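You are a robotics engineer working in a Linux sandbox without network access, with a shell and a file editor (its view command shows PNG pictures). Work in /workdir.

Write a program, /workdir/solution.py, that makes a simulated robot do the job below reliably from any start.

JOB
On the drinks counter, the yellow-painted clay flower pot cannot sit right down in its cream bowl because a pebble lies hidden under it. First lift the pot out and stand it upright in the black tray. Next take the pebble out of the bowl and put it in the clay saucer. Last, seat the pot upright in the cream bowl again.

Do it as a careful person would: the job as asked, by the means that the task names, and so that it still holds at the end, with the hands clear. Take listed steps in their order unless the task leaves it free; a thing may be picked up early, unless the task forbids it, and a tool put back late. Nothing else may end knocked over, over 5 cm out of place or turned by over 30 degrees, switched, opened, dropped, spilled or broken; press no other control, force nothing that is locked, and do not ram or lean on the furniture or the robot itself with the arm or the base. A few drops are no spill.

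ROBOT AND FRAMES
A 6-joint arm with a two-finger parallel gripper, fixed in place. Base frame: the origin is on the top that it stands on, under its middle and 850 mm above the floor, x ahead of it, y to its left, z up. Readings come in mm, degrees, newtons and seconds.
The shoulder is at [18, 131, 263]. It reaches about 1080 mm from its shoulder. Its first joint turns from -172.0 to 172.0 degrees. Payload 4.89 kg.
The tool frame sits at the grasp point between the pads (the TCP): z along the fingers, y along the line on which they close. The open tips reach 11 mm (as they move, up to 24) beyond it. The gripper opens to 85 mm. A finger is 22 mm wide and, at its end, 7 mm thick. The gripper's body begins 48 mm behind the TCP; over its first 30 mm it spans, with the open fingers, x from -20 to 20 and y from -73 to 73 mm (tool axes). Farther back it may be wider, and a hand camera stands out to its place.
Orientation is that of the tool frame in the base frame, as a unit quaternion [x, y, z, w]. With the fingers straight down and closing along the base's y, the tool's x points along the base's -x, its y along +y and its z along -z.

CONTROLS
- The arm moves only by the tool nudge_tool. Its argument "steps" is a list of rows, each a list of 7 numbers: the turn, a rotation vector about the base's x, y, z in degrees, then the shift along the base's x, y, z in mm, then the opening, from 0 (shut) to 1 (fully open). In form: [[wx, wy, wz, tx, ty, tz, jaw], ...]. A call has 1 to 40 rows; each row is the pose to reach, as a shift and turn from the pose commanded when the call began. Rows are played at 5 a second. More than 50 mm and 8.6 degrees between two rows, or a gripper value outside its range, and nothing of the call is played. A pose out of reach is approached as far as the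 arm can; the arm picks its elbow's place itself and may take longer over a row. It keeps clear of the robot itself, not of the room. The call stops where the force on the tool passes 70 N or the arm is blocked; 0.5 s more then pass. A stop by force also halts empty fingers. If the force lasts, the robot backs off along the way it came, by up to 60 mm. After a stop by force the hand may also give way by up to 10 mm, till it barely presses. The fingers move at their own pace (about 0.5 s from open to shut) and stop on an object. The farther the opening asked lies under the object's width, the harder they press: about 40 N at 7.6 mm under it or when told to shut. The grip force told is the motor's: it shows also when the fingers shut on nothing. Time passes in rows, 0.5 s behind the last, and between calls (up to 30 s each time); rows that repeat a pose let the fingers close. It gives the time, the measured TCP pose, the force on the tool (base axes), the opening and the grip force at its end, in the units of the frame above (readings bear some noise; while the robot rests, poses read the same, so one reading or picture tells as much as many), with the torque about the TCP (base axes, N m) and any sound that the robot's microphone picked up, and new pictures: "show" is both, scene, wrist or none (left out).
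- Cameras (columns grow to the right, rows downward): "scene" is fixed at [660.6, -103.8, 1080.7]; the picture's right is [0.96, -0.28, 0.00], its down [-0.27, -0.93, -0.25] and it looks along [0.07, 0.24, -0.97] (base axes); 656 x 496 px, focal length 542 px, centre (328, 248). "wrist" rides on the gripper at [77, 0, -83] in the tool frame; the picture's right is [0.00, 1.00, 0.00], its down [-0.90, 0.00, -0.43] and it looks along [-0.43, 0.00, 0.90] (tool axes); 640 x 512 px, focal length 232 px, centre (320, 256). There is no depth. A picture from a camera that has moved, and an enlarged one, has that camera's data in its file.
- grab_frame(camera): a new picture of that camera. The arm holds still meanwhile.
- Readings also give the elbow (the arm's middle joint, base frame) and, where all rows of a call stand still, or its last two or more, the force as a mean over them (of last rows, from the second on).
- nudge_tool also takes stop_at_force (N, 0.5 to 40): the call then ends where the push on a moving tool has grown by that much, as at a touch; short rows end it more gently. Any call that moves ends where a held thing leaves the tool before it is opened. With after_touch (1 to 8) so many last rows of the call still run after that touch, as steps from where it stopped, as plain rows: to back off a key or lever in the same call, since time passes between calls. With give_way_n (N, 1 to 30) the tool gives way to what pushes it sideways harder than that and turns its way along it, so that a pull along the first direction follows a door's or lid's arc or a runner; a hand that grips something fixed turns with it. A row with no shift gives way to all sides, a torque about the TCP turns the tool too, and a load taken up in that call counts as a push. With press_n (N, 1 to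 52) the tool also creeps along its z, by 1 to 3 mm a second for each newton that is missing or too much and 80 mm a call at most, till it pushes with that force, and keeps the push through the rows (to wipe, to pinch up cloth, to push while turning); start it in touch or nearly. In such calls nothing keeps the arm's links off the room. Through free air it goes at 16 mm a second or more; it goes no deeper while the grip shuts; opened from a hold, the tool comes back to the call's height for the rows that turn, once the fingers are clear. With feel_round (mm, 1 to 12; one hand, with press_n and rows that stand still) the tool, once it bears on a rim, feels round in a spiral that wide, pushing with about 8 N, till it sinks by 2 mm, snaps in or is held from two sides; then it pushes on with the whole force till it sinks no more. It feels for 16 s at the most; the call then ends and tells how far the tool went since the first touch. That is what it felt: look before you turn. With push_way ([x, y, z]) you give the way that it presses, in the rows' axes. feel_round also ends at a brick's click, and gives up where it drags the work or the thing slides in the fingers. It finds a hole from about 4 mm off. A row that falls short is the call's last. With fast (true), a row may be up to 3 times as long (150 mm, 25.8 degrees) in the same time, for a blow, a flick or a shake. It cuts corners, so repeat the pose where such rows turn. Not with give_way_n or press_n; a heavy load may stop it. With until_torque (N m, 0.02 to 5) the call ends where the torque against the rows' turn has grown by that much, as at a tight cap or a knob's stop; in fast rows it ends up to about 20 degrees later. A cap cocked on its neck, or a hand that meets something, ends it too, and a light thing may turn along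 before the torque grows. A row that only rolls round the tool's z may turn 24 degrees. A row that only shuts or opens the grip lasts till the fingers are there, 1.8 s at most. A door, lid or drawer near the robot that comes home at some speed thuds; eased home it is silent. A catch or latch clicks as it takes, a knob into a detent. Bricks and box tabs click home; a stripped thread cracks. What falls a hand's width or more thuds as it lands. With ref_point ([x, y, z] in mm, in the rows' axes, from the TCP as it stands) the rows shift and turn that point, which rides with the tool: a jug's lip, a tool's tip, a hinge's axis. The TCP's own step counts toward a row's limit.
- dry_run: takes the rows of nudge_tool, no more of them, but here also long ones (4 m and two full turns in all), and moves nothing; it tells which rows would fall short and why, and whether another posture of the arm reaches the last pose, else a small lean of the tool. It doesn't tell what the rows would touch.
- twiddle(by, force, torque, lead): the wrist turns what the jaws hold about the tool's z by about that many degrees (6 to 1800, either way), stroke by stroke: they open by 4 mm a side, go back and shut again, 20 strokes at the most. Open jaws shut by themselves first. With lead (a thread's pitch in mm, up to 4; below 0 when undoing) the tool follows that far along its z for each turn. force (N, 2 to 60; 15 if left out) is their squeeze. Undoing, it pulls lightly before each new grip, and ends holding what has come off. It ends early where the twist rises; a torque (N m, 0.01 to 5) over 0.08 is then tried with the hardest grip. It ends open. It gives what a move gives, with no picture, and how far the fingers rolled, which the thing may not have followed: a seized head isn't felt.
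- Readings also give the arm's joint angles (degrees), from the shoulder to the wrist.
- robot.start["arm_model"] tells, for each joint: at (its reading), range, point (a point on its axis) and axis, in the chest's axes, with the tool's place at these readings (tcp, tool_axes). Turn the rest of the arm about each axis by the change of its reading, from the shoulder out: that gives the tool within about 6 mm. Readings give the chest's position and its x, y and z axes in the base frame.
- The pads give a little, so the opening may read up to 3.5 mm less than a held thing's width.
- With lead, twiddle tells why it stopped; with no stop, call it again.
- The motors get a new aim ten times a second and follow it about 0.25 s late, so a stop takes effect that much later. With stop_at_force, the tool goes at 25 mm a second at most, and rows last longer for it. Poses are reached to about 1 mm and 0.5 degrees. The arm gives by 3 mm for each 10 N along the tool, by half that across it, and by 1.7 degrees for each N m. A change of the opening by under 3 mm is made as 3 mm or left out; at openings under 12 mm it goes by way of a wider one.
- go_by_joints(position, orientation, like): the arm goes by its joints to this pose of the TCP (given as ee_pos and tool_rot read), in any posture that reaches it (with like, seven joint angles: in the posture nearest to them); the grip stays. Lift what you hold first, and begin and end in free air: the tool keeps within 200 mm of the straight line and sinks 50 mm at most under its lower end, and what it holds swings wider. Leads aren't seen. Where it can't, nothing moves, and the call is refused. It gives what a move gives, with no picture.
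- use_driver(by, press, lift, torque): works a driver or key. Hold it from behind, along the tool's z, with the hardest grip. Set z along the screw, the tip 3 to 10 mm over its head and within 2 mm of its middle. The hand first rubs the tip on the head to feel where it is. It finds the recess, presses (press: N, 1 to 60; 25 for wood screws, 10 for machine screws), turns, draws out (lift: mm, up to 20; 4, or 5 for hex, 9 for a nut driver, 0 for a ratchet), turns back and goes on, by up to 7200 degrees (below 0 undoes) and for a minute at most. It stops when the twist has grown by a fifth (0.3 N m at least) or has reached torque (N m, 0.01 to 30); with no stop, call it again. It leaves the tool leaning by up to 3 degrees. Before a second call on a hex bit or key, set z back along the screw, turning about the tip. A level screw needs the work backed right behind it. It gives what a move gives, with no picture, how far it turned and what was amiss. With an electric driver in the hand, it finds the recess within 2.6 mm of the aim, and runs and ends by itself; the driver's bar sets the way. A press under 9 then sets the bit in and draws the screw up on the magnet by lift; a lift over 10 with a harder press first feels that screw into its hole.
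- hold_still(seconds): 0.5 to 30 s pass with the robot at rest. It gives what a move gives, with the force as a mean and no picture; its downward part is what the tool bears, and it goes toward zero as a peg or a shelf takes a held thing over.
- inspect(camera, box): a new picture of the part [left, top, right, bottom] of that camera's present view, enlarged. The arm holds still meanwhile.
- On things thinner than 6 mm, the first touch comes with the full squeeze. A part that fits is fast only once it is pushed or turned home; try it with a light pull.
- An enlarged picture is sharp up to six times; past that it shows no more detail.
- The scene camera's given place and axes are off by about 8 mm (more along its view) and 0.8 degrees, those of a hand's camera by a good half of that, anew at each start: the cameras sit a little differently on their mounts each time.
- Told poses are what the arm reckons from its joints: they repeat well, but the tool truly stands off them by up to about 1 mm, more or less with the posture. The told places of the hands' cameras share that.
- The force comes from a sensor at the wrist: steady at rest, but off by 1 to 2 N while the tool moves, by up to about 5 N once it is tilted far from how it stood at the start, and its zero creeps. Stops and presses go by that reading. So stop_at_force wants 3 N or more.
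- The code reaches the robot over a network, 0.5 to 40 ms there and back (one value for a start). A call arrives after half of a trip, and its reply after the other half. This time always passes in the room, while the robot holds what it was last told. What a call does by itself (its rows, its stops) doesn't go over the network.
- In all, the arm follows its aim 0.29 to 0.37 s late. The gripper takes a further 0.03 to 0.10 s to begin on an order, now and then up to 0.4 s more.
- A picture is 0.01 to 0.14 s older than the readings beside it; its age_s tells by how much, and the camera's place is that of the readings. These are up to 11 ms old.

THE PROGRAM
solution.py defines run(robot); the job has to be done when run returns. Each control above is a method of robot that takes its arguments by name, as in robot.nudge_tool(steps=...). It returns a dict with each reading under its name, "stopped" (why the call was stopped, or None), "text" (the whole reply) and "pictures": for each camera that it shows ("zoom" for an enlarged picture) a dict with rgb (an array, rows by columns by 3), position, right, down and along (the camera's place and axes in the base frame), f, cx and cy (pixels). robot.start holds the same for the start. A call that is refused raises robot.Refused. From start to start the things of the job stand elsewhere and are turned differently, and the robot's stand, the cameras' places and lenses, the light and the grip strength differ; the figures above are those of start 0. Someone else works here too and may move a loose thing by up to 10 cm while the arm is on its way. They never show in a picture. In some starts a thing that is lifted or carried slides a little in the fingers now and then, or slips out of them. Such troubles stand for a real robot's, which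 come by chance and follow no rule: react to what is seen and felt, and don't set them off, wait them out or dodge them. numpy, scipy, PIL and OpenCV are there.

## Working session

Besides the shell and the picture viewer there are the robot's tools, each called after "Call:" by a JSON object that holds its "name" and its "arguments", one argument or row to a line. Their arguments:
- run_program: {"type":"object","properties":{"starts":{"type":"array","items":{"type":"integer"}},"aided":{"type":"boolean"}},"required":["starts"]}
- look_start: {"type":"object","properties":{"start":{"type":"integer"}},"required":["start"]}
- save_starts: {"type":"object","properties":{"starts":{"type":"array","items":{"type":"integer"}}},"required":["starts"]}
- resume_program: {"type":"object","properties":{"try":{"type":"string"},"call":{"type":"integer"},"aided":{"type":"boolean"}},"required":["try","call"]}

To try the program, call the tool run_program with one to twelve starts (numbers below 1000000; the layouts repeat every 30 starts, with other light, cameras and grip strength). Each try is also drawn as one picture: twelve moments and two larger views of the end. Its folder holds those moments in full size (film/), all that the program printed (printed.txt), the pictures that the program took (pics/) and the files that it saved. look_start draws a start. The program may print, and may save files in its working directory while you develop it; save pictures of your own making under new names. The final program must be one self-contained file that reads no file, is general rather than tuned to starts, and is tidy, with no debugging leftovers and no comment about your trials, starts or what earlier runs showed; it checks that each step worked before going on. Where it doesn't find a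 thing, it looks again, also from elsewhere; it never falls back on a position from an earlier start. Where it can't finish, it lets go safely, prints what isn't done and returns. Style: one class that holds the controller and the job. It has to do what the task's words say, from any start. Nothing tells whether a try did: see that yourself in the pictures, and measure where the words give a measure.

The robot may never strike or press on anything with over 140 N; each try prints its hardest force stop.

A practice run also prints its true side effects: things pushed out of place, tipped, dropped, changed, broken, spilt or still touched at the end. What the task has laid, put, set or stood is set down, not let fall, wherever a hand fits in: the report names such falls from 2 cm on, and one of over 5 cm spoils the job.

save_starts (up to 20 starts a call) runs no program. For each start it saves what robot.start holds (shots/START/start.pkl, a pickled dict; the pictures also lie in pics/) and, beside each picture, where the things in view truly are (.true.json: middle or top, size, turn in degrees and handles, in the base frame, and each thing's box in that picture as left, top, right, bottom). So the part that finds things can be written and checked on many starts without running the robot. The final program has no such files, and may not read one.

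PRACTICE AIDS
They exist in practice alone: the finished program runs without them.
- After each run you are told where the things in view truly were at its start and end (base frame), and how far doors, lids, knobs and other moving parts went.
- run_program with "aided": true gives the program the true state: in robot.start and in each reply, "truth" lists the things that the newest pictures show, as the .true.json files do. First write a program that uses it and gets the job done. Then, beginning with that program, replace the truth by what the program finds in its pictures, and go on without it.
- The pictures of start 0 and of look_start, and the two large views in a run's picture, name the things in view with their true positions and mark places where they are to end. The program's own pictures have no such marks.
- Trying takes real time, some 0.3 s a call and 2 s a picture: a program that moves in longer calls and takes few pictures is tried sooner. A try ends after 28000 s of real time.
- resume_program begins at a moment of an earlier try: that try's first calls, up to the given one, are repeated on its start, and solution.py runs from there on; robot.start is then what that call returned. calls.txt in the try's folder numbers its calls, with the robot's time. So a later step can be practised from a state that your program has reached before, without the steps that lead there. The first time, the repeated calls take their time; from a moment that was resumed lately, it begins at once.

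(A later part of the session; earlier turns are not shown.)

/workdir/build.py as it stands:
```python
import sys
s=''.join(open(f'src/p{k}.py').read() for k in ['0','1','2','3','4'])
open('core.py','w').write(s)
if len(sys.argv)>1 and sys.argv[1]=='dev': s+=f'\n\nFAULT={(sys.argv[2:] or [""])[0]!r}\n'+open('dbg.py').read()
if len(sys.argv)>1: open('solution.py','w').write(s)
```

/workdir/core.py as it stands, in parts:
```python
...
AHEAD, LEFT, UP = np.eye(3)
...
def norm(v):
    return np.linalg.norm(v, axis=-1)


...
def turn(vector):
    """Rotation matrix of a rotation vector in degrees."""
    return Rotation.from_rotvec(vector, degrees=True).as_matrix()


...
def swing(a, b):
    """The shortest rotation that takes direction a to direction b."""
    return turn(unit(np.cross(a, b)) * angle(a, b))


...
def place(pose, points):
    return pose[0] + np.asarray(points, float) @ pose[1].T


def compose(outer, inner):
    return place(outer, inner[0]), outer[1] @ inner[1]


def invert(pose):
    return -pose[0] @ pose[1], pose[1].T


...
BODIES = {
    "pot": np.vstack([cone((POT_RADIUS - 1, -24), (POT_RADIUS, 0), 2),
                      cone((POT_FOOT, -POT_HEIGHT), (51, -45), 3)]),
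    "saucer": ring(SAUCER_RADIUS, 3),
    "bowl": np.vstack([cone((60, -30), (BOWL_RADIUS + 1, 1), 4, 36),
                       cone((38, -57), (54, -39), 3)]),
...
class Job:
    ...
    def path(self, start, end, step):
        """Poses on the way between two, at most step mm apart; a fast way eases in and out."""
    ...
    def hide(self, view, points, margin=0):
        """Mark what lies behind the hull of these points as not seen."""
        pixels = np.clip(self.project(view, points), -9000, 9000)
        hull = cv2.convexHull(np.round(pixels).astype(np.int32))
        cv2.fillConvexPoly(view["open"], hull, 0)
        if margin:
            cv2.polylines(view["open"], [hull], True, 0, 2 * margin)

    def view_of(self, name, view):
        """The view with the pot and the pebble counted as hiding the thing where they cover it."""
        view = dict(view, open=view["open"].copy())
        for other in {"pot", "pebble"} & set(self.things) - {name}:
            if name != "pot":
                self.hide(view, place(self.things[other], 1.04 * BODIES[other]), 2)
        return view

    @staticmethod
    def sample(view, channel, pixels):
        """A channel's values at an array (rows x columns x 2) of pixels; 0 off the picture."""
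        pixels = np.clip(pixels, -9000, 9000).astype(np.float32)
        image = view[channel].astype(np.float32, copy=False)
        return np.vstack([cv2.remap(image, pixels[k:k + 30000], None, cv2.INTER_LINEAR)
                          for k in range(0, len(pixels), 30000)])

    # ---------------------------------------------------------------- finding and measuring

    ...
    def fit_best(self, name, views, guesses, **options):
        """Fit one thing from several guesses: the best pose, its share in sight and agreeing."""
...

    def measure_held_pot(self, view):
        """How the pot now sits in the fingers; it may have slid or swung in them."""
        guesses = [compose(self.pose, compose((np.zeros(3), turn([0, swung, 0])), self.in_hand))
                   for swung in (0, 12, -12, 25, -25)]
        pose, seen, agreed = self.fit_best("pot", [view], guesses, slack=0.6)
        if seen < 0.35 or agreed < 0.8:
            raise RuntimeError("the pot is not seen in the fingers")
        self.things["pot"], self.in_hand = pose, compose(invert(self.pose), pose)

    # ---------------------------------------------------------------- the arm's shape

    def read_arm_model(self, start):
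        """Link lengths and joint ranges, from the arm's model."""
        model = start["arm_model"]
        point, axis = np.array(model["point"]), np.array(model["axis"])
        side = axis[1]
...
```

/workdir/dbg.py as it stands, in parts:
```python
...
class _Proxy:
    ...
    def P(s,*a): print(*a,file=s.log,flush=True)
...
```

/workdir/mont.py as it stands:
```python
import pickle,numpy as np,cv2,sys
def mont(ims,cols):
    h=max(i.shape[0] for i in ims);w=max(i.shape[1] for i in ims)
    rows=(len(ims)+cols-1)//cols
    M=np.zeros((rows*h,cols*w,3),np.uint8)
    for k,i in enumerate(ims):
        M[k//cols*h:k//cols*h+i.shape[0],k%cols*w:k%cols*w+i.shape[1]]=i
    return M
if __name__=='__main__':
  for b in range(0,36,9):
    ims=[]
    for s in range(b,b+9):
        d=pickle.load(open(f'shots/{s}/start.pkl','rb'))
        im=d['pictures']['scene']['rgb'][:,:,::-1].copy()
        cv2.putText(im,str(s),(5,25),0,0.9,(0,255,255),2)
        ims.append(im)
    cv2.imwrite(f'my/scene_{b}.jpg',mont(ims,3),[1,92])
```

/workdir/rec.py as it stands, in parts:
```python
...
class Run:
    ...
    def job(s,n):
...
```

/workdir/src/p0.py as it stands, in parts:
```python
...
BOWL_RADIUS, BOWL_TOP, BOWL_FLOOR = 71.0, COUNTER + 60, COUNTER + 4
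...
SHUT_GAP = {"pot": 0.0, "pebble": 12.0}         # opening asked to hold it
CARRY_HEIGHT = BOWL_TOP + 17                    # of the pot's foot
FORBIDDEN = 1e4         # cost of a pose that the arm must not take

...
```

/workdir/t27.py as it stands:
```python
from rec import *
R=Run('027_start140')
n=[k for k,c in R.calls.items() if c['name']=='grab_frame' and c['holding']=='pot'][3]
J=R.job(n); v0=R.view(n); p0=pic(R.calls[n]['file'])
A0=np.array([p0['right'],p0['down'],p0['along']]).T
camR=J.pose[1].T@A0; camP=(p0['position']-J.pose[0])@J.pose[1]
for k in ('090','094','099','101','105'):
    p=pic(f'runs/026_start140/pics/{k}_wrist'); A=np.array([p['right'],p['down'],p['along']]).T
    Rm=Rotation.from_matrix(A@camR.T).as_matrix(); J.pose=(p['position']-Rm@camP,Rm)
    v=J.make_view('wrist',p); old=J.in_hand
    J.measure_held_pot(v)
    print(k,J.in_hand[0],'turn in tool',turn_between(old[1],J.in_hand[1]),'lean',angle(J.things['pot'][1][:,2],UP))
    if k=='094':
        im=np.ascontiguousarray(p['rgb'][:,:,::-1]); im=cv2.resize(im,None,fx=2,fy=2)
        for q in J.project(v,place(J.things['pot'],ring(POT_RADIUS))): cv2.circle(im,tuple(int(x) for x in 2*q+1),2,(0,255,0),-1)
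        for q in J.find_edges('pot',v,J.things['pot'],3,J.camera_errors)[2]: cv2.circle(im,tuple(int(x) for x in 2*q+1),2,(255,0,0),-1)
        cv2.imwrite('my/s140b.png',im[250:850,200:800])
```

View /workdir/my/s140c.png

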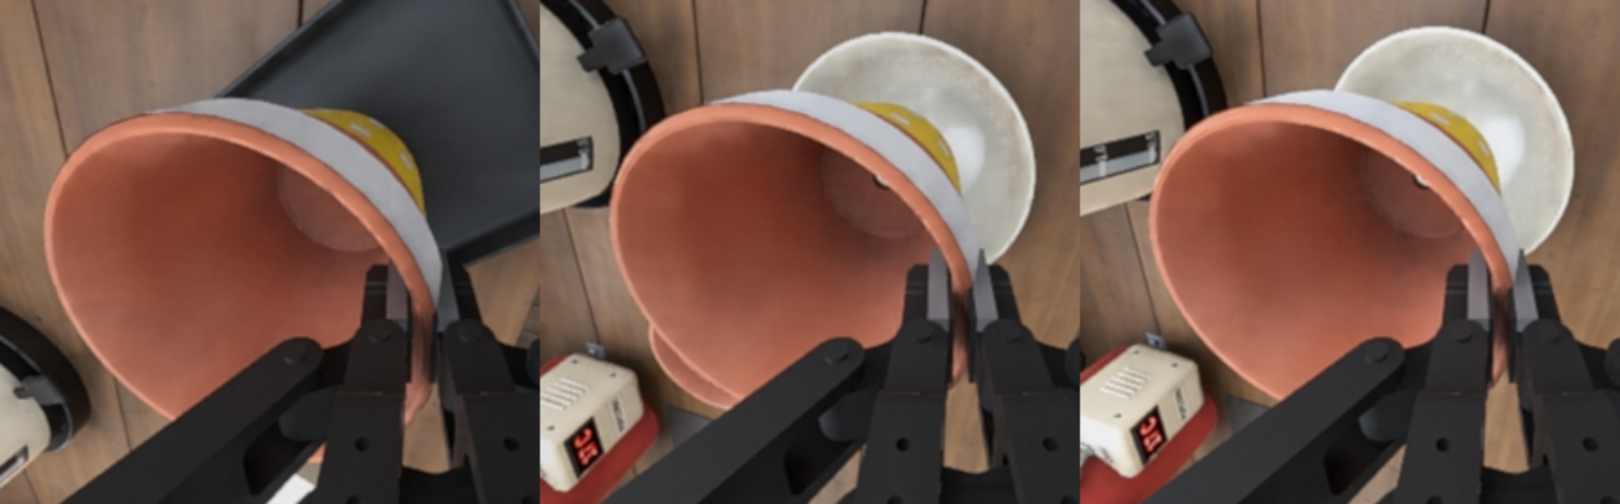

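```bash
cd /workdir && cat > t28.py <<'E'
from rec import *
rows=[]
for d in sorted(glob.glob('runs/0*')):
    if not os.path.exists(d+'/rec.pkl') or int(d[5:8])<8: continue
    try: R=Run(os.path.basename(d))
    except Exception as e: continue
    pose=None; prev=None
    ks=sorted(R.calls)
    for n in ks:
        c=R.calls[n]
        if 'ee_pos' in c['reply']: pose=(np.array(c['reply']['ee_pos']),Rotation.from_quat(c['reply']['tool_rot']).as_matrix())
        if c['holding']!='pot': prev=None; continue
        if c['name']=='grab_frame' and c['args']['camera']=='wrist' and 'pot' in c['T'] and n+1 in R.calls and R.calls[n+1]['in_hand'] is not None:
            tc=place(invert(pose),np.array(c['T']['pot']['centre'],float))
            ih=R.calls[n+1]['in_hand']; mc=place(ih,[0,0,-53.5])
            rows.append((d[5:],n,tc,mc,ih[1][:,2],ih[0]))
            if prev is not None and norm(tc-prev)>4: print('jump',d[5:],n,c['who'],prev,tc,'meas err',mc-tc)
            prev=tc
print(len(rows))
tc=np.array([r[2] for r in rows]); mc=np.array([r[3] for r in rows]); ax=np.degrees(np.arcsin(np.array([r[4] for r in rows])[:,:2])); rim=np.array([r[5] for r in rows])
sg=np.sign(tc[:,1]); print('sides',(sg>0).sum(),(sg<0).sum())
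for nm,a in(('true centre',tc*np.c_[0*sg+1,sg,0*sg+1]),('err',(mc-tc)*np.c_[0*sg+1,sg,0*sg+1]),('axis',ax*np.c_[0*sg+1,sg]),('rim',rim*np.c_[0*sg+1,sg,0*sg+1])):
    print(nm); print(np.percentile(a,[0,1,10,50,90,99,100],axis=0).T)
E
python3 t28.py
```

```text
jump 009_start1 25 put_pot [ -0.6 -43.4  50.8] [  1.1 -44.6  57.6] meas err [ 0.2 -1.   2.3]
jump 009_start1 89 put_pot [ -1.2 -44.4  51. ] [ -0.5 -44.5  64.8] meas err [-1.4  0.   2.6]
jump 009_start4 25 put_pot [  2.2 -44.5  50.3] [  0.9 -43.8  61. ] meas err [-0.9  5.3 -1.4]
jump 010_start14 27 put_pot [ 10.  -37.7  56.5] [  4.  -43.9  54. ] meas err [0.3 2.2 0.9]
jump 010_start19 27 put_pot [  0.  -44.4  51. ] [ -0.  -44.4  56.4] meas err [ 0.5 -0.1  1.3]
jump 012_start52 116 put_pot [ -1.5 -44.5  51.7] [ -0.8 -44.4  56.6] meas err [-0.8  1.1  1.8]
jump 012_start52 119 put_pot [ -0.8 -44.4  56.6] [ -0.2 -44.   61.8] meas err [-1.2 -1.3  3.6]
jump 013_start58 40 put_pot [  0.6 -44.2  50.2] [  1.  -44.   64.6] meas err [0.  2.1 1.7]
jump 015_start59 26 put_pot [  2.  -44.   48.7] [  0.4 -43.3  55.4] meas err [-0.7 -0.4  4.6]
jump 015_start59 29 put_pot [  0.4 -43.3  55.4] [  0.  -42.8  61.4] meas err [-0.4  1.6  2.2]
jump 015_start60 27 put_pot [  2.8 -42.8  53.2] [  6.6 -42.1  57.6] meas err [-0.1  0.3  3.2]
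jump 015_start69 28 put_pot [  2.  -44.2  52. ] [  0.3 -44.3  58.7] meas err [-0.6  2.2 -0.9]
jump 016_start95 29 put_pot [ -1.1 -43.9  52.3] [ -0.7 -44.1  56.4] meas err [ 2.1  2.  -0.4]
jump 017_start64 77 put_pot [  0.1 -44.5  52.5] [ -0.3 -44.2  56.8] meas err [0.  1.9 2.6]
jump 017_start64 80 put_pot [ -0.3 -44.2  56.8] [  0.9 -44.   63.2] meas err [-1.8  3.1  0.1]
jump 017_start87 31 put_pot [  0.8 -44.1  52.1] [  0.3 -43.9  58.1] meas err [ 1.   3.3 -1.5]
jump 018_start66 26 put_pot [  2.3 -45.1  50.2] [  1.2 -44.3  57.9] meas err [-0.1  2.5  0. ]
jump 018_start79 27 put_pot [  6.2 -45.2  58.4] [  5.9 -45.   63.3] meas err [ 2.6  4.2 -2. ]
jump 018_start88 77 put_pot [ -0.4 -44.   50.8] [ -0.4 -44.1  59.6] meas err [0.3 4.2 0.7]
jump 019_start59 29 put_pot [  3.7 -43.5  52.2] [  1.8 -43.2  57.4] meas err [-0.5  4.1 -0.8]
jump 021_start60 121 put_pot [ -1.8 -43.4  52.9] [ -1.7 -43.   57.7] meas err [1.  1.8 2.3]
jump 027_start148 26 put_pot [ -2.3 -43.4  50.4] [ -0.5 -44.   56.8] meas err [0.7 3.3 1.9]
572
sides 0 572
true centre
[[-2.5 -2.2 -1.3  0.7  2.3  6.3 10. ]
 [37.7 42.8 43.4 44.1 44.7 45.2 45.4]
 [47.3 48.9 50.4 52.3 55.  64.  68. ]]
err
[[-2.9 -2.3 -1.5 -0.2  1.2  2.6  3.5]
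 [-7.  -5.  -3.4 -1.2  1.3  3.3  5.1]
 [-7.1 -2.6 -0.9  1.5  3.9  5.7  7. ]]
axis
[[-7.1 -4.  -0.3  0.8  2.2  3.6  4.4]
 [ 8.9  9.4 10.3 11.3 12.3 13.2 18.3]]
rim
[[-4.  -3.2 -1.3  1.2  3.9  5.2  9.1]
 [49.5 50.6 52.  53.4 54.9 56.5 57.2]
 [-7.9 -3.3 -0.9  1.3  4.4 12.8 15.8]]
```

```bash
cd /workdir && cp core.py my/core_v1.py && python3 - <<'E'
s=open('src/p2.py').read()
old=s[s.index('    def view_of(self'):s.index('    @staticmethod\n    def sample')]
new='''    def view_of(self, name, view):
        """The view without the parts where other things cover a thing or blend with it."""
        view = dict(view, open=view["open"].copy())
        if name == "pot":       # its outline is lost against the saucer, which is clay too
            others = {"saucer"} if self.holding == "pot" else set()
        else:
            others = {"pot", "pebble"} - {name}
        for other in others & set(self.things):
            self.hide(view, place(self.things[other], 1.04 * BODIES[other]), 2)
        return view

'''
s=s.replace(old,new)
old=s[s.index('    def measure_held_pot'):]
new='''    def measure_held_pot(self, view):
        """How the pot now sits in the fingers.

        It may have slid or swung between the pads, but its wall stays flat on them, so it
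        hardly turns about the tool's x; its own x is laid along that.
        """
        held = self.in_hand[0], swing(-UP, self.in_hand[1][:, 2]) @ turn(180 * AHEAD)
        guesses = [compose(self.pose, compose(([0, 0, slid], turn([0, swung, 0])), held))
                   for swung in (0, 12, -12, 25, -25) for slid in (0, 12)]
        pose, seen, agreed = self.fit_best("pot", [self.view_of("pot", view)], guesses,
                                           slack=np.array([0.6, 0.6, 1, TILT, 0.6, 0]))
        if seen < 0.25 or agreed < 0.8:
            raise RuntimeError("the pot is not seen in the fingers")
        self.things["pot"], self.in_hand = pose, compose(invert(self.pose), pose)
'''
s=s.replace(old,new)
open('src/p2.py','w').write(s)
E
python3 build.py
cat > t29.py <<'E'
import sys,os
os.environ['OMP_NUM_THREADS']='1'; os.environ['OPENBLAS_NUM_THREADS']='1'
from rec import *
import core
from multiprocessing import Pool
def one(a):
    d,tilt=a; core.TILT=tilt; cv2.setNumThreads(1)
    R=Run(os.path.basename(d)); out=[]; ih=None
    for n in sorted(R.calls):
        c=R.calls[n]
        if c['holding']!='pot': ih=None; continue
        if 'measure_held' in c['who'] or c['name']!='grab_frame' or c['args']['camera']!='wrist' or c['who'] not in('put_pot','pick_pot') or n+1 not in R.calls or 'file' not in c: continue
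        J=R.job(n)
        if ih is not None: J.in_hand=ih
        v=R.view(n); last=[]
        of=J.fit_best
        def fb(*a,**k):
            r=of(*a,**k); last.append(r[1:]); return r
        J.fit_best=fb
        try: J.measure_held_pot(v)
        except RuntimeError as e: print(d,n,e,last); continue
        ih=J.in_hand
        tc=place(invert(J.pose),np.array(c['T']['pot']['centre'],float))
        old=R.calls[n+1]['in_hand']
        out.append(np.r_[place(ih,[0,0,-53.5])-tc,place(old,[0,0,-53.5])-tc,np.degrees(np.arcsin(ih[1][1,2])),np.degrees(np.arcsin(old[1][1,2])),last[0]])
    return out
ds=[d for d in sorted(glob.glob('runs/0*')) if os.path.exists(d+'/rec.pkl') and int(d[5:8]) in (13,15,16,17,18,27)]
print(len(ds),os.cpu_count())
with Pool(os.cpu_count()) as P:
    for tilt in map(float,sys.argv[1:]):
        a=np.array(sum(P.map(one,[(d,tilt) for d in ds]),[])); print('TILT',tilt,len(a))
        np.set_printoptions(precision=2)
        print(np.c_[np.percentile(a,[0,1,10,50,90,99,100],axis=0).T,a.std(axis=0)])
E
time python3 t29.py 0.6 0.08 0.03
```

```text
46 2
TILT 0.6 273
[[ -2.37  -2.08  -1.39  -0.13   1.44   2.98   3.24   1.09]
 [ -6.94  -4.28  -1.22   1.21   3.3    4.71   5.18   1.87]
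 [ -3.5   -2.32  -0.72   1.54   4.08   7.07   8.49   2.  ]
 [ -2.27  -2.14  -1.34  -0.11   1.39   2.9    3.45   1.09]
 [ -4.12  -3.18  -0.86   1.29   3.41   4.72   5.08   1.72]
 [ -3.35  -2.18  -0.97   1.47   3.87   5.74   6.69   1.83]
 [-13.44 -12.88 -12.25 -11.3  -10.18  -8.81  -8.08   0.84]
 [-13.67 -13.07 -12.28 -11.33 -10.3   -9.41  -8.94   0.79]
 [  0.35   0.43   0.52   0.54   0.56   0.58   0.6    0.03]
 [  0.85   0.88   0.93   1.     1.     1.     1.     0.03]]
TILT 0.08 273
[[ -2.57  -2.18  -1.36  -0.15   1.28   2.88   3.17   1.07]
 [ -2.54  -2.02  -0.66   1.11   2.53   3.85   4.08   1.25]
 [ -1.73  -0.98  -0.17   1.77   3.79   5.15   6.3    1.47]
 [ -2.27  -2.14  -1.34  -0.11   1.39   2.9    3.45   1.09]
 [ -4.12  -3.18  -0.86   1.29   3.41   4.72   5.08   1.72]
 [ -3.35  -2.18  -0.97   1.47   3.87   5.74   6.69   1.83]
 [-12.66 -12.22 -11.81 -11.26 -10.54  -9.95  -9.55   0.5 ]
 [-13.67 -13.07 -12.28 -11.33 -10.3   -9.41  -8.94   0.79]
 [  0.35   0.43   0.52   0.54   0.56   0.58   0.6    0.03]
 [  0.85   0.88   0.92   1.     1.     1.     1.     0.03]]
TILT 0.03 273
[[ -3.76  -2.44  -1.33  -0.19   1.31   2.61   3.15   1.11]
 [ -7.86  -3.05  -0.55   0.99   2.18   2.83   2.93   1.27]
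 [ -0.72  -0.26   0.19   1.86   4.02   7.24   9.36   1.54]
 [ -2.27  -2.14  -1.34  -0.11   1.39   2.9    3.45   1.09]
 [ -4.12  -3.18  -0.86   1.29   3.41   4.72   5.08   1.72]
 [ -3.35  -2.18  -0.97   1.47   3.87   5.74   6.69   1.83]
 [-11.78 -11.66 -11.42 -11.14 -10.78 -10.23 -10.02   0.28]
 [-13.67 -13.07 -12.28 -11.33 -10.3   -9.41  -8.94   0.79]
 [  0.35   0.43   0.52   0.54   0.56   0.59   0.6    0.03]
 [  0.85   0.88   0.92   1.     1.     1.     1.     0.03]]
real	0m32.203s
user	1m0.112s
sys	0m1.870s
```

```bash
cd /workdir && sed -i 's/0.6, 0.6, 1, TILT, 0.6, 0/0.6, 0.6, 1, 0.08, 0.6, 0/' src/p2.py && python3 build.py && python3 t27.py && sed -n '/def measure_held_pot/,$p' src/p2.py
```

```text
090 [ -1.3 -53.6   2.5] turn in tool [  0.   33.5 166.6] lean 0.983858214053674
094 [ -0.3 -52.2  11.4] turn in tool [-0.7  2.  -0.4] lean 1.8789893306562069
099 [ -0.7 -52.2  10.6] turn in tool [-0.1 -1.4  0.5] lean 6.4091963652770625
101 [ -0.5 -52.1  10.3] turn in tool [-0.4  0.  -0.2] lean 0.6183452807177062
105 [ -0.3 -52.   10.9] turn in tool [ 0.6  1.5 -0.3] lean 1.6032592654046942
    def measure_held_pot(self, view):
        """How the pot now sits in the fingers.

        It may have slid or swung between the pads, but its wall stays flat on them, so it
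        hardly turns about the tool's x; its own x is laid along that.
        """
        held = self.in_hand[0], swing(-UP, self.in_hand[1][:, 2]) @ turn(180 * AHEAD)
        guesses = [compose(self.pose, compose(([0, 0, slid], turn([0, swung, 0])), held))
                   for swung in (0, 12, -12, 25, -25) for slid in (0, 12)]
        pose, seen, agreed = self.fit_best("pot", [self.view_of("pot", view)], guesses,
                                           slack=np.array([0.6, 0.6, 1, 0.08, 0.6, 0]))
        if seen < 0.25 or agreed < 0.8:
            raise RuntimeError("the pot is not seen in the fingers")
        self.things["pot"], self.in_hand = pose, compose(invert(self.pose), pose)
```

View /workdir/my/s140b.png

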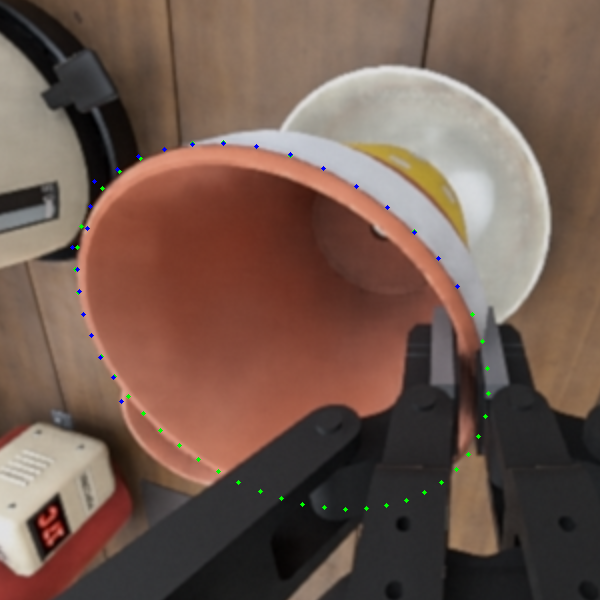

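```bash
cd /workdir && python3 - <<'E'
s=open('src/p0.py').read()
old="CARRY_HEIGHT = BOWL_TOP + 17                    # of the pot's foot\n"
new="CARRY_HEIGHT = BOWL_TOP + 23                    # of the pot's foot, with room for it to slide\n"
assert old in s; open('src/p0.py','w').write(s.replace(old,new))
s=open('src/p2.py').read()
old='''        It may have slid or swung between the pads, but its wall stays flat on them, so it
        hardly turns about the tool's x; its own x is laid along that.
'''
new='''        It may have slid or swung between the pads, but its wall stays flat on them: it
        hardly turns about its own x, which is laid along the tool's.
'''
assert old in s; open('src/p2.py','w').write(s.replace(old,new))
E
python3 build.py final && awk 'length>100' solution.py; cp solution.py my/final_v2.py; diff my/final_v1.py solution.py
```

```text
31c31
< CARRY_HEIGHT = BOWL_TOP + 17                    # of the pot's foot
---
> CARRY_HEIGHT = BOWL_TOP + 23                    # of the pot's foot, with room for it to slide
399c399
<         """The view with the pot and the pebble counted as hiding the thing where they cover it."""
---
>         """The view without the parts where other things cover a thing or blend with it."""
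401,403c401,406
<         for other in {"pot", "pebble"} & set(self.things) - {name}:
<             if name != "pot":
<                 self.hide(view, place(self.things[other], 1.04 * BODIES[other]), 2)
---
>         if name == "pot":       # its outline is lost against the saucer, which is clay too
>             others = {"saucer"} if self.holding == "pot" else set()
>         else:
>             others = {"pot", "pebble"} - {name}
>         for other in others & set(self.things):
>             self.hide(view, place(self.things[other], 1.04 * BODIES[other]), 2)
588,592c591,601
<         """How the pot now sits in the fingers; it may have slid or swung in them."""
<         guesses = [compose(self.pose, compose((np.zeros(3), turn([0, swung, 0])), self.in_hand))
<                    for swung in (0, 12, -12, 25, -25)]
<         pose, seen, agreed = self.fit_best("pot", [view], guesses, slack=0.6)
<         if seen < 0.35 or agreed < 0.8:
---
>         """How the pot now sits in the fingers.
> 
>         It may have slid or swung between the pads, but its wall stays flat on them: it
>         hardly turns about its own x, which is laid along the tool's.
>         """
>         held = self.in_hand[0], swing(-UP, self.in_hand[1][:, 2]) @ turn(180 * AHEAD)
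>         guesses = [compose(self.pose, compose(([0, 0, slid], turn([0, swung, 0])), held))
>                    for swung in (0, 12, -12, 25, -25) for slid in (0, 12)]
>         pose, seen, agreed = self.fit_best("pot", [self.view_of("pot", view)], guesses,
>                                            slack=np.array([0.6, 0.6, 1, 0.08, 0.6, 0]))
>         if seen < 0.25 or agreed < 0.8:
```

Call:
{"name": "run_program", "arguments": {
  "starts": [170,171,172,173,174,175,176,177,178,179]
}}

```text
start 170: the program ran to its end; ended at 158 s after 89 calls; force stops 0; side effects: none; picture: runs/028_start170/film.png
truly, at the start (base frame, mm): painted flower pot middle [765.0, 79.0, 107.0], turned -89.0 degrees; soil block tray middle [524.0, 102.0, 43.0], turned 133.0 degrees; large clay saucer middle [1031.0, -87.0, 41.0], turned -60.0 degrees; snack bowl middle [784.0, 80.0, 61.0], turned -90.0 degrees; kettle lid middle [805.0, -211.0, 245.0], turned to -0.0 degrees (shut 0.0, open 82.0); kettle switch middle [753.0, -113.0, 68.0], turned to 0.0 degrees (shut 0.0, open 14.0); kettle middle [777.0, -210.0, 144.0], turned -180.0 degrees; kettle base middle [808.0, -210.0, 42.0], turned 180.0 degrees; patio heater dial middle [695.0, -445.0, 425.0], turned to -0.0 degrees (shut 0.0, open 140.0); drink mats drawer middle [597.0, 36.0, -93.0], slid to 0.0 (shut 0.0, open 330.0)
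truly, at the end (base frame, mm): painted flower pot middle [782.0, 80.0, 88.0], turned -95.0 degrees; soil block tray middle [524.0, 102.0, 43.0], turned 133.0 degrees; painted pebble middle [1029.0, -99.0, 48.0], turned -65.0 degrees; large clay saucer middle [1031.0, -87.0, 41.0], turned -60.0 degrees; snack bowl middle [781.0, 79.0, 61.0], turned -92.0 degrees; kettle lid middle [805.0, -211.0, 245.0], turned to -0.0 degrees (shut 0.0, open 82.0); popcorn maker switch middle [1114.0, -204.0, 163.0], turned to -0.0 degrees (shut 0.0, open 44.0); kettle middle [777.0, -210.0, 144.0], turned -180.0 degrees; kettle switch middle [753.0, -113.0, 68.0], turned to 0.0 degrees (shut 0.0, open 14.0); kettle base middle [808.0, -210.0, 42.0], turned 180.0 degrees
truly, parts that move: kettle lid turns from 0 (shut) to 82 (open) degrees: -0 at the start, -0 to -0 on the way, -0 at the end; kettle switch turns from 0 (shut) to 14 (open) degrees: 0 at the start, 0 to 0 on the way, 0 at the end; patio heater dial turns from 0 (shut) to 140 (open) degrees: -0 at the start, -0 to -0 on the way, -0 at the end; drink mats drawer slides from 0 (shut) to 330 (open) mm: 0 at the start, 0 to 0 on the way, 0 at the end; popcorn maker switch turns from 0 (shut) to 44 (open) degrees: -0 at the start, -0 to -0 on the way, -0 at the end; spoons drawer slides from 0 (shut) to 330 (open) mm: 0 at the start, 0 to 0 on the way, 0 at the end
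Done: the pebble lies in the saucer and the pot sits upright in the bowl.

start 171: the program ran to its end; ended at 163 s after 89 calls; force stops 0; side effects: none; picture: runs/028_start171/film.png
truly, at the start (base frame, mm): painted flower pot middle [801.0, 25.0, 107.0], turned -89.0 degrees; soil block tray middle [418.0, -88.0, 43.0], turned -54.0 degrees; large clay saucer middle [994.0, 153.0, 41.0], turned 59.0 degrees; snack bowl middle [820.0, 26.0, 61.0], turned -90.0 degrees; patio heater dial middle [645.0, -445.0, 425.0], turned to -0.0 degrees (shut 0.0, open 140.0); kettle lid middle [755.0, -211.0, 245.0], turned to -0.0 degrees (shut 0.0, open 82.0); festoon dimmer dial middle [755.0, -445.0, 425.0], turned to -0.0 degrees (shut 0.0, open 140.0); kettle middle [727.0, -210.0, 144.0], turned -180.0 degrees
truly, at the end (base frame, mm): painted flower pot middle [819.0, 26.0, 88.0], turned -87.0 degrees; soil block tray middle [418.0, -88.0, 43.0], turned -54.0 degrees; painted pebble middle [992.0, 154.0, 48.0], turned -52.0 degrees; large clay saucer middle [994.0, 153.0, 41.0], turned 59.0 degrees; snack bowl middle [820.0, 26.0, 61.0], turned -90.0 degrees; kettle lid middle [755.0, -211.0, 245.0], turned to -0.0 degrees (shut 0.0, open 82.0); popcorn maker switch middle [1064.0, -204.0, 163.0], turned to -0.0 degrees (shut 0.0, open 44.0); kettle switch middle [703.0, -113.0, 68.0], turned to 0.0 degrees (shut 0.0, open 14.0)
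truly, parts that move: patio heater dial turns from 0 (shut) to 140 (open) degrees: -0 at the start, -0 to -0 on the way, -0 at the end; kettle lid turns from 0 (shut) to 82 (open) degrees: -0 at the start, -0 to -0 on the way, -0 at the end; festoon dimmer dial turns from 0 (shut) to 140 (open) degrees: -0 at the start, -0 to -0 on the way, -0 at the end; kettle switch turns from 0 (shut) to 14 (open) degrees: 0 at the start, 0 to 0 on the way, 0 at the end; popcorn maker switch turns from 0 (shut) to 44 (open) degrees: -0 at the start, -0 to -0 on the way, -0 at the end; spoons drawer slides from 0 (shut) to 330 (open) mm: 0 at the start, 0 to 0 on the way, 0 at the end
Done: the pebble lies in the saucer and the pot sits upright in the bowl.

start 172: the program ran to its end; ended at 159 s after 90 calls; force stops 0; side effects: none; picture: runs/028_start172/film.png
truly, at the start (base frame, mm): painted flower pot middle [674.0, 129.0, 107.0], turned -89.0 degrees; soil block tray middle [310.0, 7.0, 43.0], turned -57.0 degrees; large clay saucer middle [997.0, 35.0, 41.0], turned -88.0 degrees; snack bowl middle [693.0, 130.0, 61.0], turned -90.0 degrees; kettle lid middle [755.0, -161.0, 245.0], turned to -0.0 degrees (shut 0.0, open 82.0); kettle switch middle [703.0, -63.0, 68.0], turned to 0.0 degrees (shut 0.0, open 14.0); kettle middle [727.0, -160.0, 144.0], turned -180.0 degrees; patio heater dial middle [645.0, -395.0, 425.0], turned to -0.0 degrees (shut 0.0, open 140.0); kettle base middle [758.0, -160.0, 42.0], turned 180.0 degrees
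truly, at the end (base frame, mm): painted flower pot middle [693.0, 132.0, 88.0], turned -106.0 degrees; soil block tray middle [310.0, 7.0, 43.0], turned -58.0 degrees; painted pebble middle [995.0, 38.0, 48.0], turned -69.0 degrees; large clay saucer middle [997.0, 35.0, 41.0], turned -88.0 degrees; snack bowl middle [693.0, 131.0, 61.0], turned -90.0 degrees; popcorn maker switch middle [1064.0, -154.0, 163.0], turned to -0.0 degrees (shut 0.0, open 44.0); kettle lid middle [755.0, -161.0, 245.0], turned to -0.0 degrees (shut 0.0, open 82.0); kettle switch middle [703.0, -63.0, 68.0], turned to 0.0 degrees (shut 0.0, open 14.0); kettle middle [727.0, -160.0, 144.0], turned -180.0 degrees; kettle base middle [758.0, -160.0, 42.0], turned 180.0 degrees
truly, parts that move: kettle lid turns from 0 (shut) to 82 (open) degrees: -0 at the start, -0 to -0 on the way, -0 at the end; kettle switch turns from 0 (shut) to 14 (open) degrees: 0 at the start, 0 to 0 on the way, 0 at the end; patio heater dial turns from 0 (shut) to 140 (open) degrees: -0 at the start, -0 to -0 on the way, -0 at the end; drink mats drawer slides from 0 (shut) to 330 (open) mm: 0 at the start, 0 to 0 on the way, 0 at the end; popcorn maker switch turns from 0 (shut) to 44 (open) degrees: -0 at the start, -0 to -0 on the way, -0 at the end; festoon dimmer dial turns from 0 (shut) to 140 (open) degrees: -0 at the start, -0 to -0 on the way, -0 at the end
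Done: the pebble lies in the saucer and the pot sits upright in the bowl.

start 173: the program ran to its end; ended at 160 s after 91 calls; force stops 0; side effects: none; picture: runs/028_start173/film.png
truly, at the start (base frame, mm): painted flower pot middle [801.0, 79.0, 107.0], turned -89.0 degrees; soil block tray middle [570.0, 71.0, 43.0], turned -154.0 degrees; large clay saucer middle [980.0, 38.0, 41.0], turned -4.0 degrees; snack bowl middle [820.0, 80.0, 61.0], turned -90.0 degrees
truly, at the end (base frame, mm): painted flower pot middle [818.0, 79.0, 88.0], turned -96.0 degrees; soil block tray middle [570.0, 71.0, 43.0], turned -154.0 degrees; painted pebble middle [978.0, 40.0, 48.0], turned -47.0 degrees; large clay saucer middle [980.0, 38.0, 41.0], turned -4.0 degrees; snack bowl middle [818.0, 79.0, 61.0], turned -92.0 degrees; kettle lid middle [805.0, -211.0, 245.0], turned to -0.0 degrees (shut 0.0, open 82.0); kettle switch middle [753.0, -113.0, 68.0], turned to 0.0 degrees (shut 0.0, open 14.0); popcorn maker switch middle [1114.0, -204.0, 163.0], turned to -0.0 degrees (shut 0.0, open 44.0); kettle middle [777.0, -210.0, 144.0], turned -180.0 degrees; kettle base middle [808.0, -210.0, 42.0], turned 180.0 degrees
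truly, parts that move: kettle lid turns from 0 (shut) to 82 (open) degrees: -0 at the start, -0 to -0 on the way, -0 at the end; kettle switch turns from 0 (shut) to 14 (open) degrees: 0 at the start, 0 to 0 on the way, 0 at the end; popcorn maker switch turns from 0 (shut) to 44 (open) degrees: -0 at the start, -0 to -0 on the way, -0 at the end; drink mats drawer slides from 0 (shut) to 330 (open) mm: 0 at the start, 0 to 0 on the way, 0 at the end
Done: the pebble lies in the saucer and the pot sits upright in the bowl.

start 174: the program ran to its end; ended at 166 s after 93 calls; force stops 0; side effects: none; picture: runs/028_start174/film.png
truly, at the start (base frame, mm): painted flower pot middle [630.0, -432.0, 107.0], turned -134.0 degrees; soil block tray middle [453.0, -165.0, 43.0], turned 112.0 degrees; painted pebble middle [646.0, -444.0, 46.0], turned -134.0 degrees; large clay saucer middle [882.0, -634.0, 41.0], turned 128.0 degrees; snack bowl middle [644.0, -445.0, 61.0], turned -135.0 degrees; kettle lid middle [420.0, -576.0, 245.0], turned to -0.0 degrees (shut 0.0, open 82.0); kettle middle [401.0, -556.0, 144.0], turned 135.0 degrees; kettle base middle [423.0, -578.0, 42.0], turned 135.0 degrees; kettle switch middle [452.0, -471.0, 68.0], turned to 0.0 degrees (shut 0.0, open 14.0)
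truly, at the end (base frame, mm): painted flower pot middle [642.0, -444.0, 88.0], turned -139.0 degrees; soil block tray middle [453.0, -165.0, 43.0], turned 112.0 degrees; painted pebble middle [886.0, -644.0, 48.0], turned -62.0 degrees; large clay saucer middle [882.0, -634.0, 41.0], turned 128.0 degrees; snack bowl middle [643.0, -444.0, 61.0], turned -136.0 degrees; popcorn maker switch middle [644.0, -790.0, 163.0], turned to -0.0 degrees (shut 0.0, open 44.0); kettle lid middle [420.0, -576.0, 245.0], turned to -0.0 degrees (shut 0.0, open 82.0)
truly, parts that move: kettle lid turns from 0 (shut) to 82 (open) degrees: -0 at the start, -0 to -0 on the way, -0 at the end; kettle switch turns from 0 (shut) to 14 (open) degrees: 0 at the start, 0 to 0 on the way, 0 at the end; popcorn maker switch turns from 0 (shut) to 44 (open) degrees: -0 at the start, -0 to -0 on the way, -0 at the end; drink mats drawer slides from 0 (shut) to 330 (open) mm: 0 at the start, 0 to 0 on the way, 0 at the end
Done: the pebble lies in the saucer and the pot sits upright in the bowl.

start 175: the program ran to its end; ended at 168 s after 91 calls; force stops 0; side effects: none; picture: runs/028_start175/film.png
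truly, at the start (base frame, mm): painted flower pot middle [628.0, -375.0, 107.0], turned -134.0 degrees; soil block tray middle [373.0, -121.0, 43.0], turned 93.0 degrees; large clay saucer middle [918.0, -547.0, 41.0], turned -134.0 degrees; snack bowl middle [643.0, -388.0, 61.0], turned -135.0 degrees
truly, at the end (base frame, mm): painted flower pot middle [642.0, -388.0, 88.0], turned -135.0 degrees; soil block tray middle [373.0, -121.0, 43.0], turned 93.0 degrees; painted pebble middle [916.0, -554.0, 48.0], turned -49.0 degrees; large clay saucer middle [918.0, -547.0, 41.0], turned -134.0 degrees; snack bowl middle [642.0, -388.0, 61.0], turned -137.0 degrees; popcorn maker switch middle [644.0, -790.0, 163.0], turned to -0.0 degrees (shut 0.0, open 44.0)
truly, parts that move: kettle lid turns from 0 (shut) to 82 (open) degrees: -0 at the start, -0 to -0 on the way, -0 at the end; kettle switch turns from 0 (shut) to 14 (open) degrees: 0 at the start, 0 to 0 on the way, 0 at the end; popcorn maker switch turns from 0 (shut) to 44 (open) degrees: -0 at the start, -0 to -0 on the way, -0 at the end; drink mats drawer slides from 0 (shut) to 330 (open) mm: 0 at the start, 0 to 0 on the way, 0 at the end; spoons drawer slides from 0 (shut) to 330 (open) mm: 0 at the start, 0 to 0 on the way, 0 at the end
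Done: the pebble lies in the saucer and the pot sits upright in the bowl.

start 176: the program ran to its end; ended at 163 s after 88 calls; force stops 0; side effects: none; picture: runs/028_start176/film.png
truly, at the start (base frame, mm): painted flower pot middle [933.0, 79.0, 107.0], turned -89.0 degrees; soil block tray middle [624.0, 116.0, 43.0], turned -12.0 degrees; large clay saucer middle [1080.0, -92.0, 41.0], turned 161.0 degrees; snack bowl middle [952.0, 80.0, 61.0], turned -90.0 degrees
truly, at the end (base frame, mm): painted flower pot middle [950.0, 80.0, 88.0], turned -95.0 degrees; soil block tray middle [624.0, 116.0, 43.0], turned -12.0 degrees; painted pebble middle [1073.0, -98.0, 48.0], turned -36.0 degrees; large clay saucer middle [1080.0, -92.0, 41.0], turned 161.0 degrees; snack bowl middle [951.0, 79.0, 61.0], turned -92.0 degrees; popcorn maker switch middle [1114.0, -204.0, 163.0], turned to -0.0 degrees (shut 0.0, open 44.0); kettle lid middle [804.0, -211.0, 245.0], turned to -0.0 degrees (shut 0.0, open 82.0); kettle middle [776.0, -210.0, 144.0], turned 180.0 degrees; kettle switch middle [752.0, -114.0, 68.0], turned to 0.0 degrees (shut 0.0, open 14.0); kettle base middle [808.0, -210.0, 42.0], turned 180.0 degrees
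truly, parts that move: kettle lid turns from 0 (shut) to 82 (open) degrees: -0 at the start, -0 to -0 on the way, -0 at the end; kettle switch turns from 0 (shut) to 14 (open) degrees: 0 at the start, 0 to 0 on the way, 0 at the end; popcorn maker switch turns from 0 (shut) to 44 (open) degrees: -0 at the start, -0 to -0 on the way, -0 at the end; spoons drawer slides from 0 (shut) to 330 (open) mm: 0 at the start, 0 to 0 on the way, 0 at the end; drink mats drawer slides from 0 (shut) to 330 (open) mm: 0 at the start, 0 to 0 on the way, 0 at the end
Done: the pebble lies in the saucer and the pot sits upright in the bowl.

start 177: the program ran to its end; ended at 166 s after 93 calls; force stops 0; side effects: none; picture: runs/028_start177/film.png
truly, at the start (base frame, mm): painted flower pot middle [780.0, 79.0, 107.0], turned -89.0 degrees; soil block tray middle [483.0, 46.0, 43.0], turned -30.0 degrees; large clay saucer middle [1082.0, 35.0, 41.0], turned -116.0 degrees; snack bowl middle [799.0, 80.0, 61.0], turned -90.0 degrees
truly, at the end (base frame, mm): painted flower pot middle [798.0, 79.0, 88.0], turned -95.0 degrees; soil block tray middle [483.0, 46.0, 43.0], turned -30.0 degrees; painted pebble middle [1078.0, 36.0, 48.0], turned -19.0 degrees; large clay saucer middle [1082.0, 35.0, 41.0], turned -116.0 degrees; snack bowl middle [798.0, 79.0, 61.0], turned -92.0 degrees; popcorn maker switch middle [1114.0, -204.0, 163.0], turned to -0.0 degrees (shut 0.0, open 44.0); kettle lid middle [805.0, -211.0, 245.0], turned to -0.0 degrees (shut 0.0, open 82.0); kettle switch middle [753.0, -113.0, 68.0], turned to 0.0 degrees (shut 0.0, open 14.0); kettle middle [777.0, -210.0, 144.0], turned -180.0 degrees; kettle base middle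 [808.0, -210.0, 42.0], turned 180.0 degrees
truly, parts that move: kettle lid turns from 0 (shut) to 82 (open) degrees: -0 at the start, -0 to -0 on the way, -0 at the end; kettle switch turns from 0 (shut) to 14 (open) degrees: 0 at the start, 0 to 0 on the way, 0 at the end; drink mats drawer slides from 0 (shut) to 330 (open) mm: 0 at the start, 0 to 0 on the way, 0 at the end; popcorn maker switch turns from 0 (shut) to 44 (open) degrees: -0 at the start, -0 to -0 on the way, -0 at the end; spoons drawer slides from 0 (shut) to 330 (open) mm: 0 at the start, 0 to 0 on the way, 0 at the end
Done: the pebble lies in the saucer and the pot sits upright in the bowl.

start 178: the program ran to its end; ended at 157 s after 89 calls; force stops 0; side effects: none; picture: runs/028_start178/film.png
truly, at the start (base frame, mm): painted flower pot middle [706.0, 129.0, 107.0], turned -89.0 degrees; soil block tray middle [558.0, 87.0, 43.0], turned -91.0 degrees; large clay saucer middle [989.0, 63.0, 41.0], turned 107.0 degrees; snack bowl middle [725.0, 130.0, 61.0], turned -90.0 degrees
truly, at the end (base frame, mm): painted flower pot middle [726.0, 130.0, 88.0], turned -89.0 degrees; soil block tray middle [558.0, 87.0, 43.0], turned -91.0 degrees; painted pebble middle [987.0, 64.0, 48.0], turned -67.0 degrees; large clay saucer middle [989.0, 63.0, 41.0], turned 107.0 degrees; snack bowl middle [725.0, 130.0, 61.0], turned -90.0 degrees; kettle lid middle [805.0, -161.0, 245.0], turned to -0.0 degrees (shut 0.0, open 82.0); kettle switch middle [753.0, -63.0, 68.0], turned to 0.0 degrees (shut 0.0, open 14.0); kettle middle [777.0, -160.0, 144.0], turned -180.0 degrees; kettle base middle [808.0, -160.0, 42.0], turned 180.0 degrees
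truly, parts that move: kettle lid turns from 0 (shut) to 82 (open) degrees: -0 at the start, -0 to -0 on the way, -0 at the end; kettle switch turns from 0 (shut) to 14 (open) degrees: 0 at the start, 0 to 0 on the way, 0 at the end; drink mats drawer slides from 0 (shut) to 330 (open) mm: 0 at the start, 0 to 0 on the way, 0 at the end; popcorn maker switch turns from 0 (shut) to 44 (open) degrees: -0 at the start, -0 to -0 on the way, -0 at the end
Done: the pebble lies in the saucer and the pot sits upright in the bowl.

start 179: the program ran to its end; ended at 165 s after 90 calls; force stops 0; side effects: none; picture: runs/028_start179/film.png
truly, at the start (base frame, mm): painted flower pot middle [851.0, 125.0, 107.0], turned -89.0 degrees; soil block tray middle [499.0, 18.0, 43.0], turned -67.0 degrees; large clay saucer middle [1098.0, -79.0, 43.0], turned -168.0 degrees; snack bowl middle [870.0, 126.0, 61.0], turned -90.0 degrees; kettle lid middle [804.0, -211.0, 245.0], turned to -0.0 degrees (shut 0.0, open 82.0); patio heater dial middle [695.0, -445.0, 425.0], turned to -0.0 degrees (shut 0.0, open 140.0); kettle switch middle [752.0, -114.0, 68.0], turned to 0.0 degrees (shut 0.0, open 14.0); kettle middle [776.0, -210.0, 144.0], turned 180.0 degrees
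truly, at the end (base frame, mm): painted flower pot middle [870.0, 126.0, 88.0], turned -88.0 degrees; soil block tray middle [499.0, 18.0, 43.0], turned -67.0 degrees; painted pebble middle [1090.0, -82.0, 49.0], turned -38.0 degrees; large clay saucer middle [1098.0, -79.0, 43.0], turned -168.0 degrees; snack bowl middle [870.0, 126.0, 61.0], turned -90.0 degrees; popcorn maker switch middle [1114.0, -204.0, 163.0], turned to -0.0 degrees (shut 0.0, open 44.0); kettle lid middle [804.0, -211.0, 245.0], turned to -0.0 degrees (shut 0.0, open 82.0); kettle middle [776.0, -210.0, 144.0], turned 180.0 degrees; kettle switch middle [752.0, -114.0, 68.0], turned to 0.0 degrees (shut 0.0, open 14.0); kettle base middle [808.0, -210.0, 42.0], turned 180.0 degrees; spoons drawer middle [1150.0, 36.0, -93.0], slid to 0.0 (shut 0.0, open 330.0)
truly, parts that move: kettle lid turns from 0 (shut) to 82 (open) degrees: -0 at the start, -0 to -0 on the way, -0 at the end; patio heater dial turns from 0 (shut) to 140 (open) degrees: -0 at the start, -0 to -0 on the way, -0 at the end; kettle switch turns from 0 (shut) to 14 (open) degrees: 0 at the start, 0 to 0 on the way, 0 at the end; popcorn maker switch turns from 0 (shut) to 44 (open) degrees: -0 at the start, -0 to -0 on the way, -0 at the end; spoons drawer slides from 0 (shut) to 330 (open) mm: 0 at the start, 0 to 0 on the way, 0 at the end; drink mats drawer slides from 0 (shut) to 330 (open) mm: 0 at the start, 0 to 0 on the way, 0 at the end
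Done: the pebble lies in the saucer and the pot sits upright in the bowl.
```

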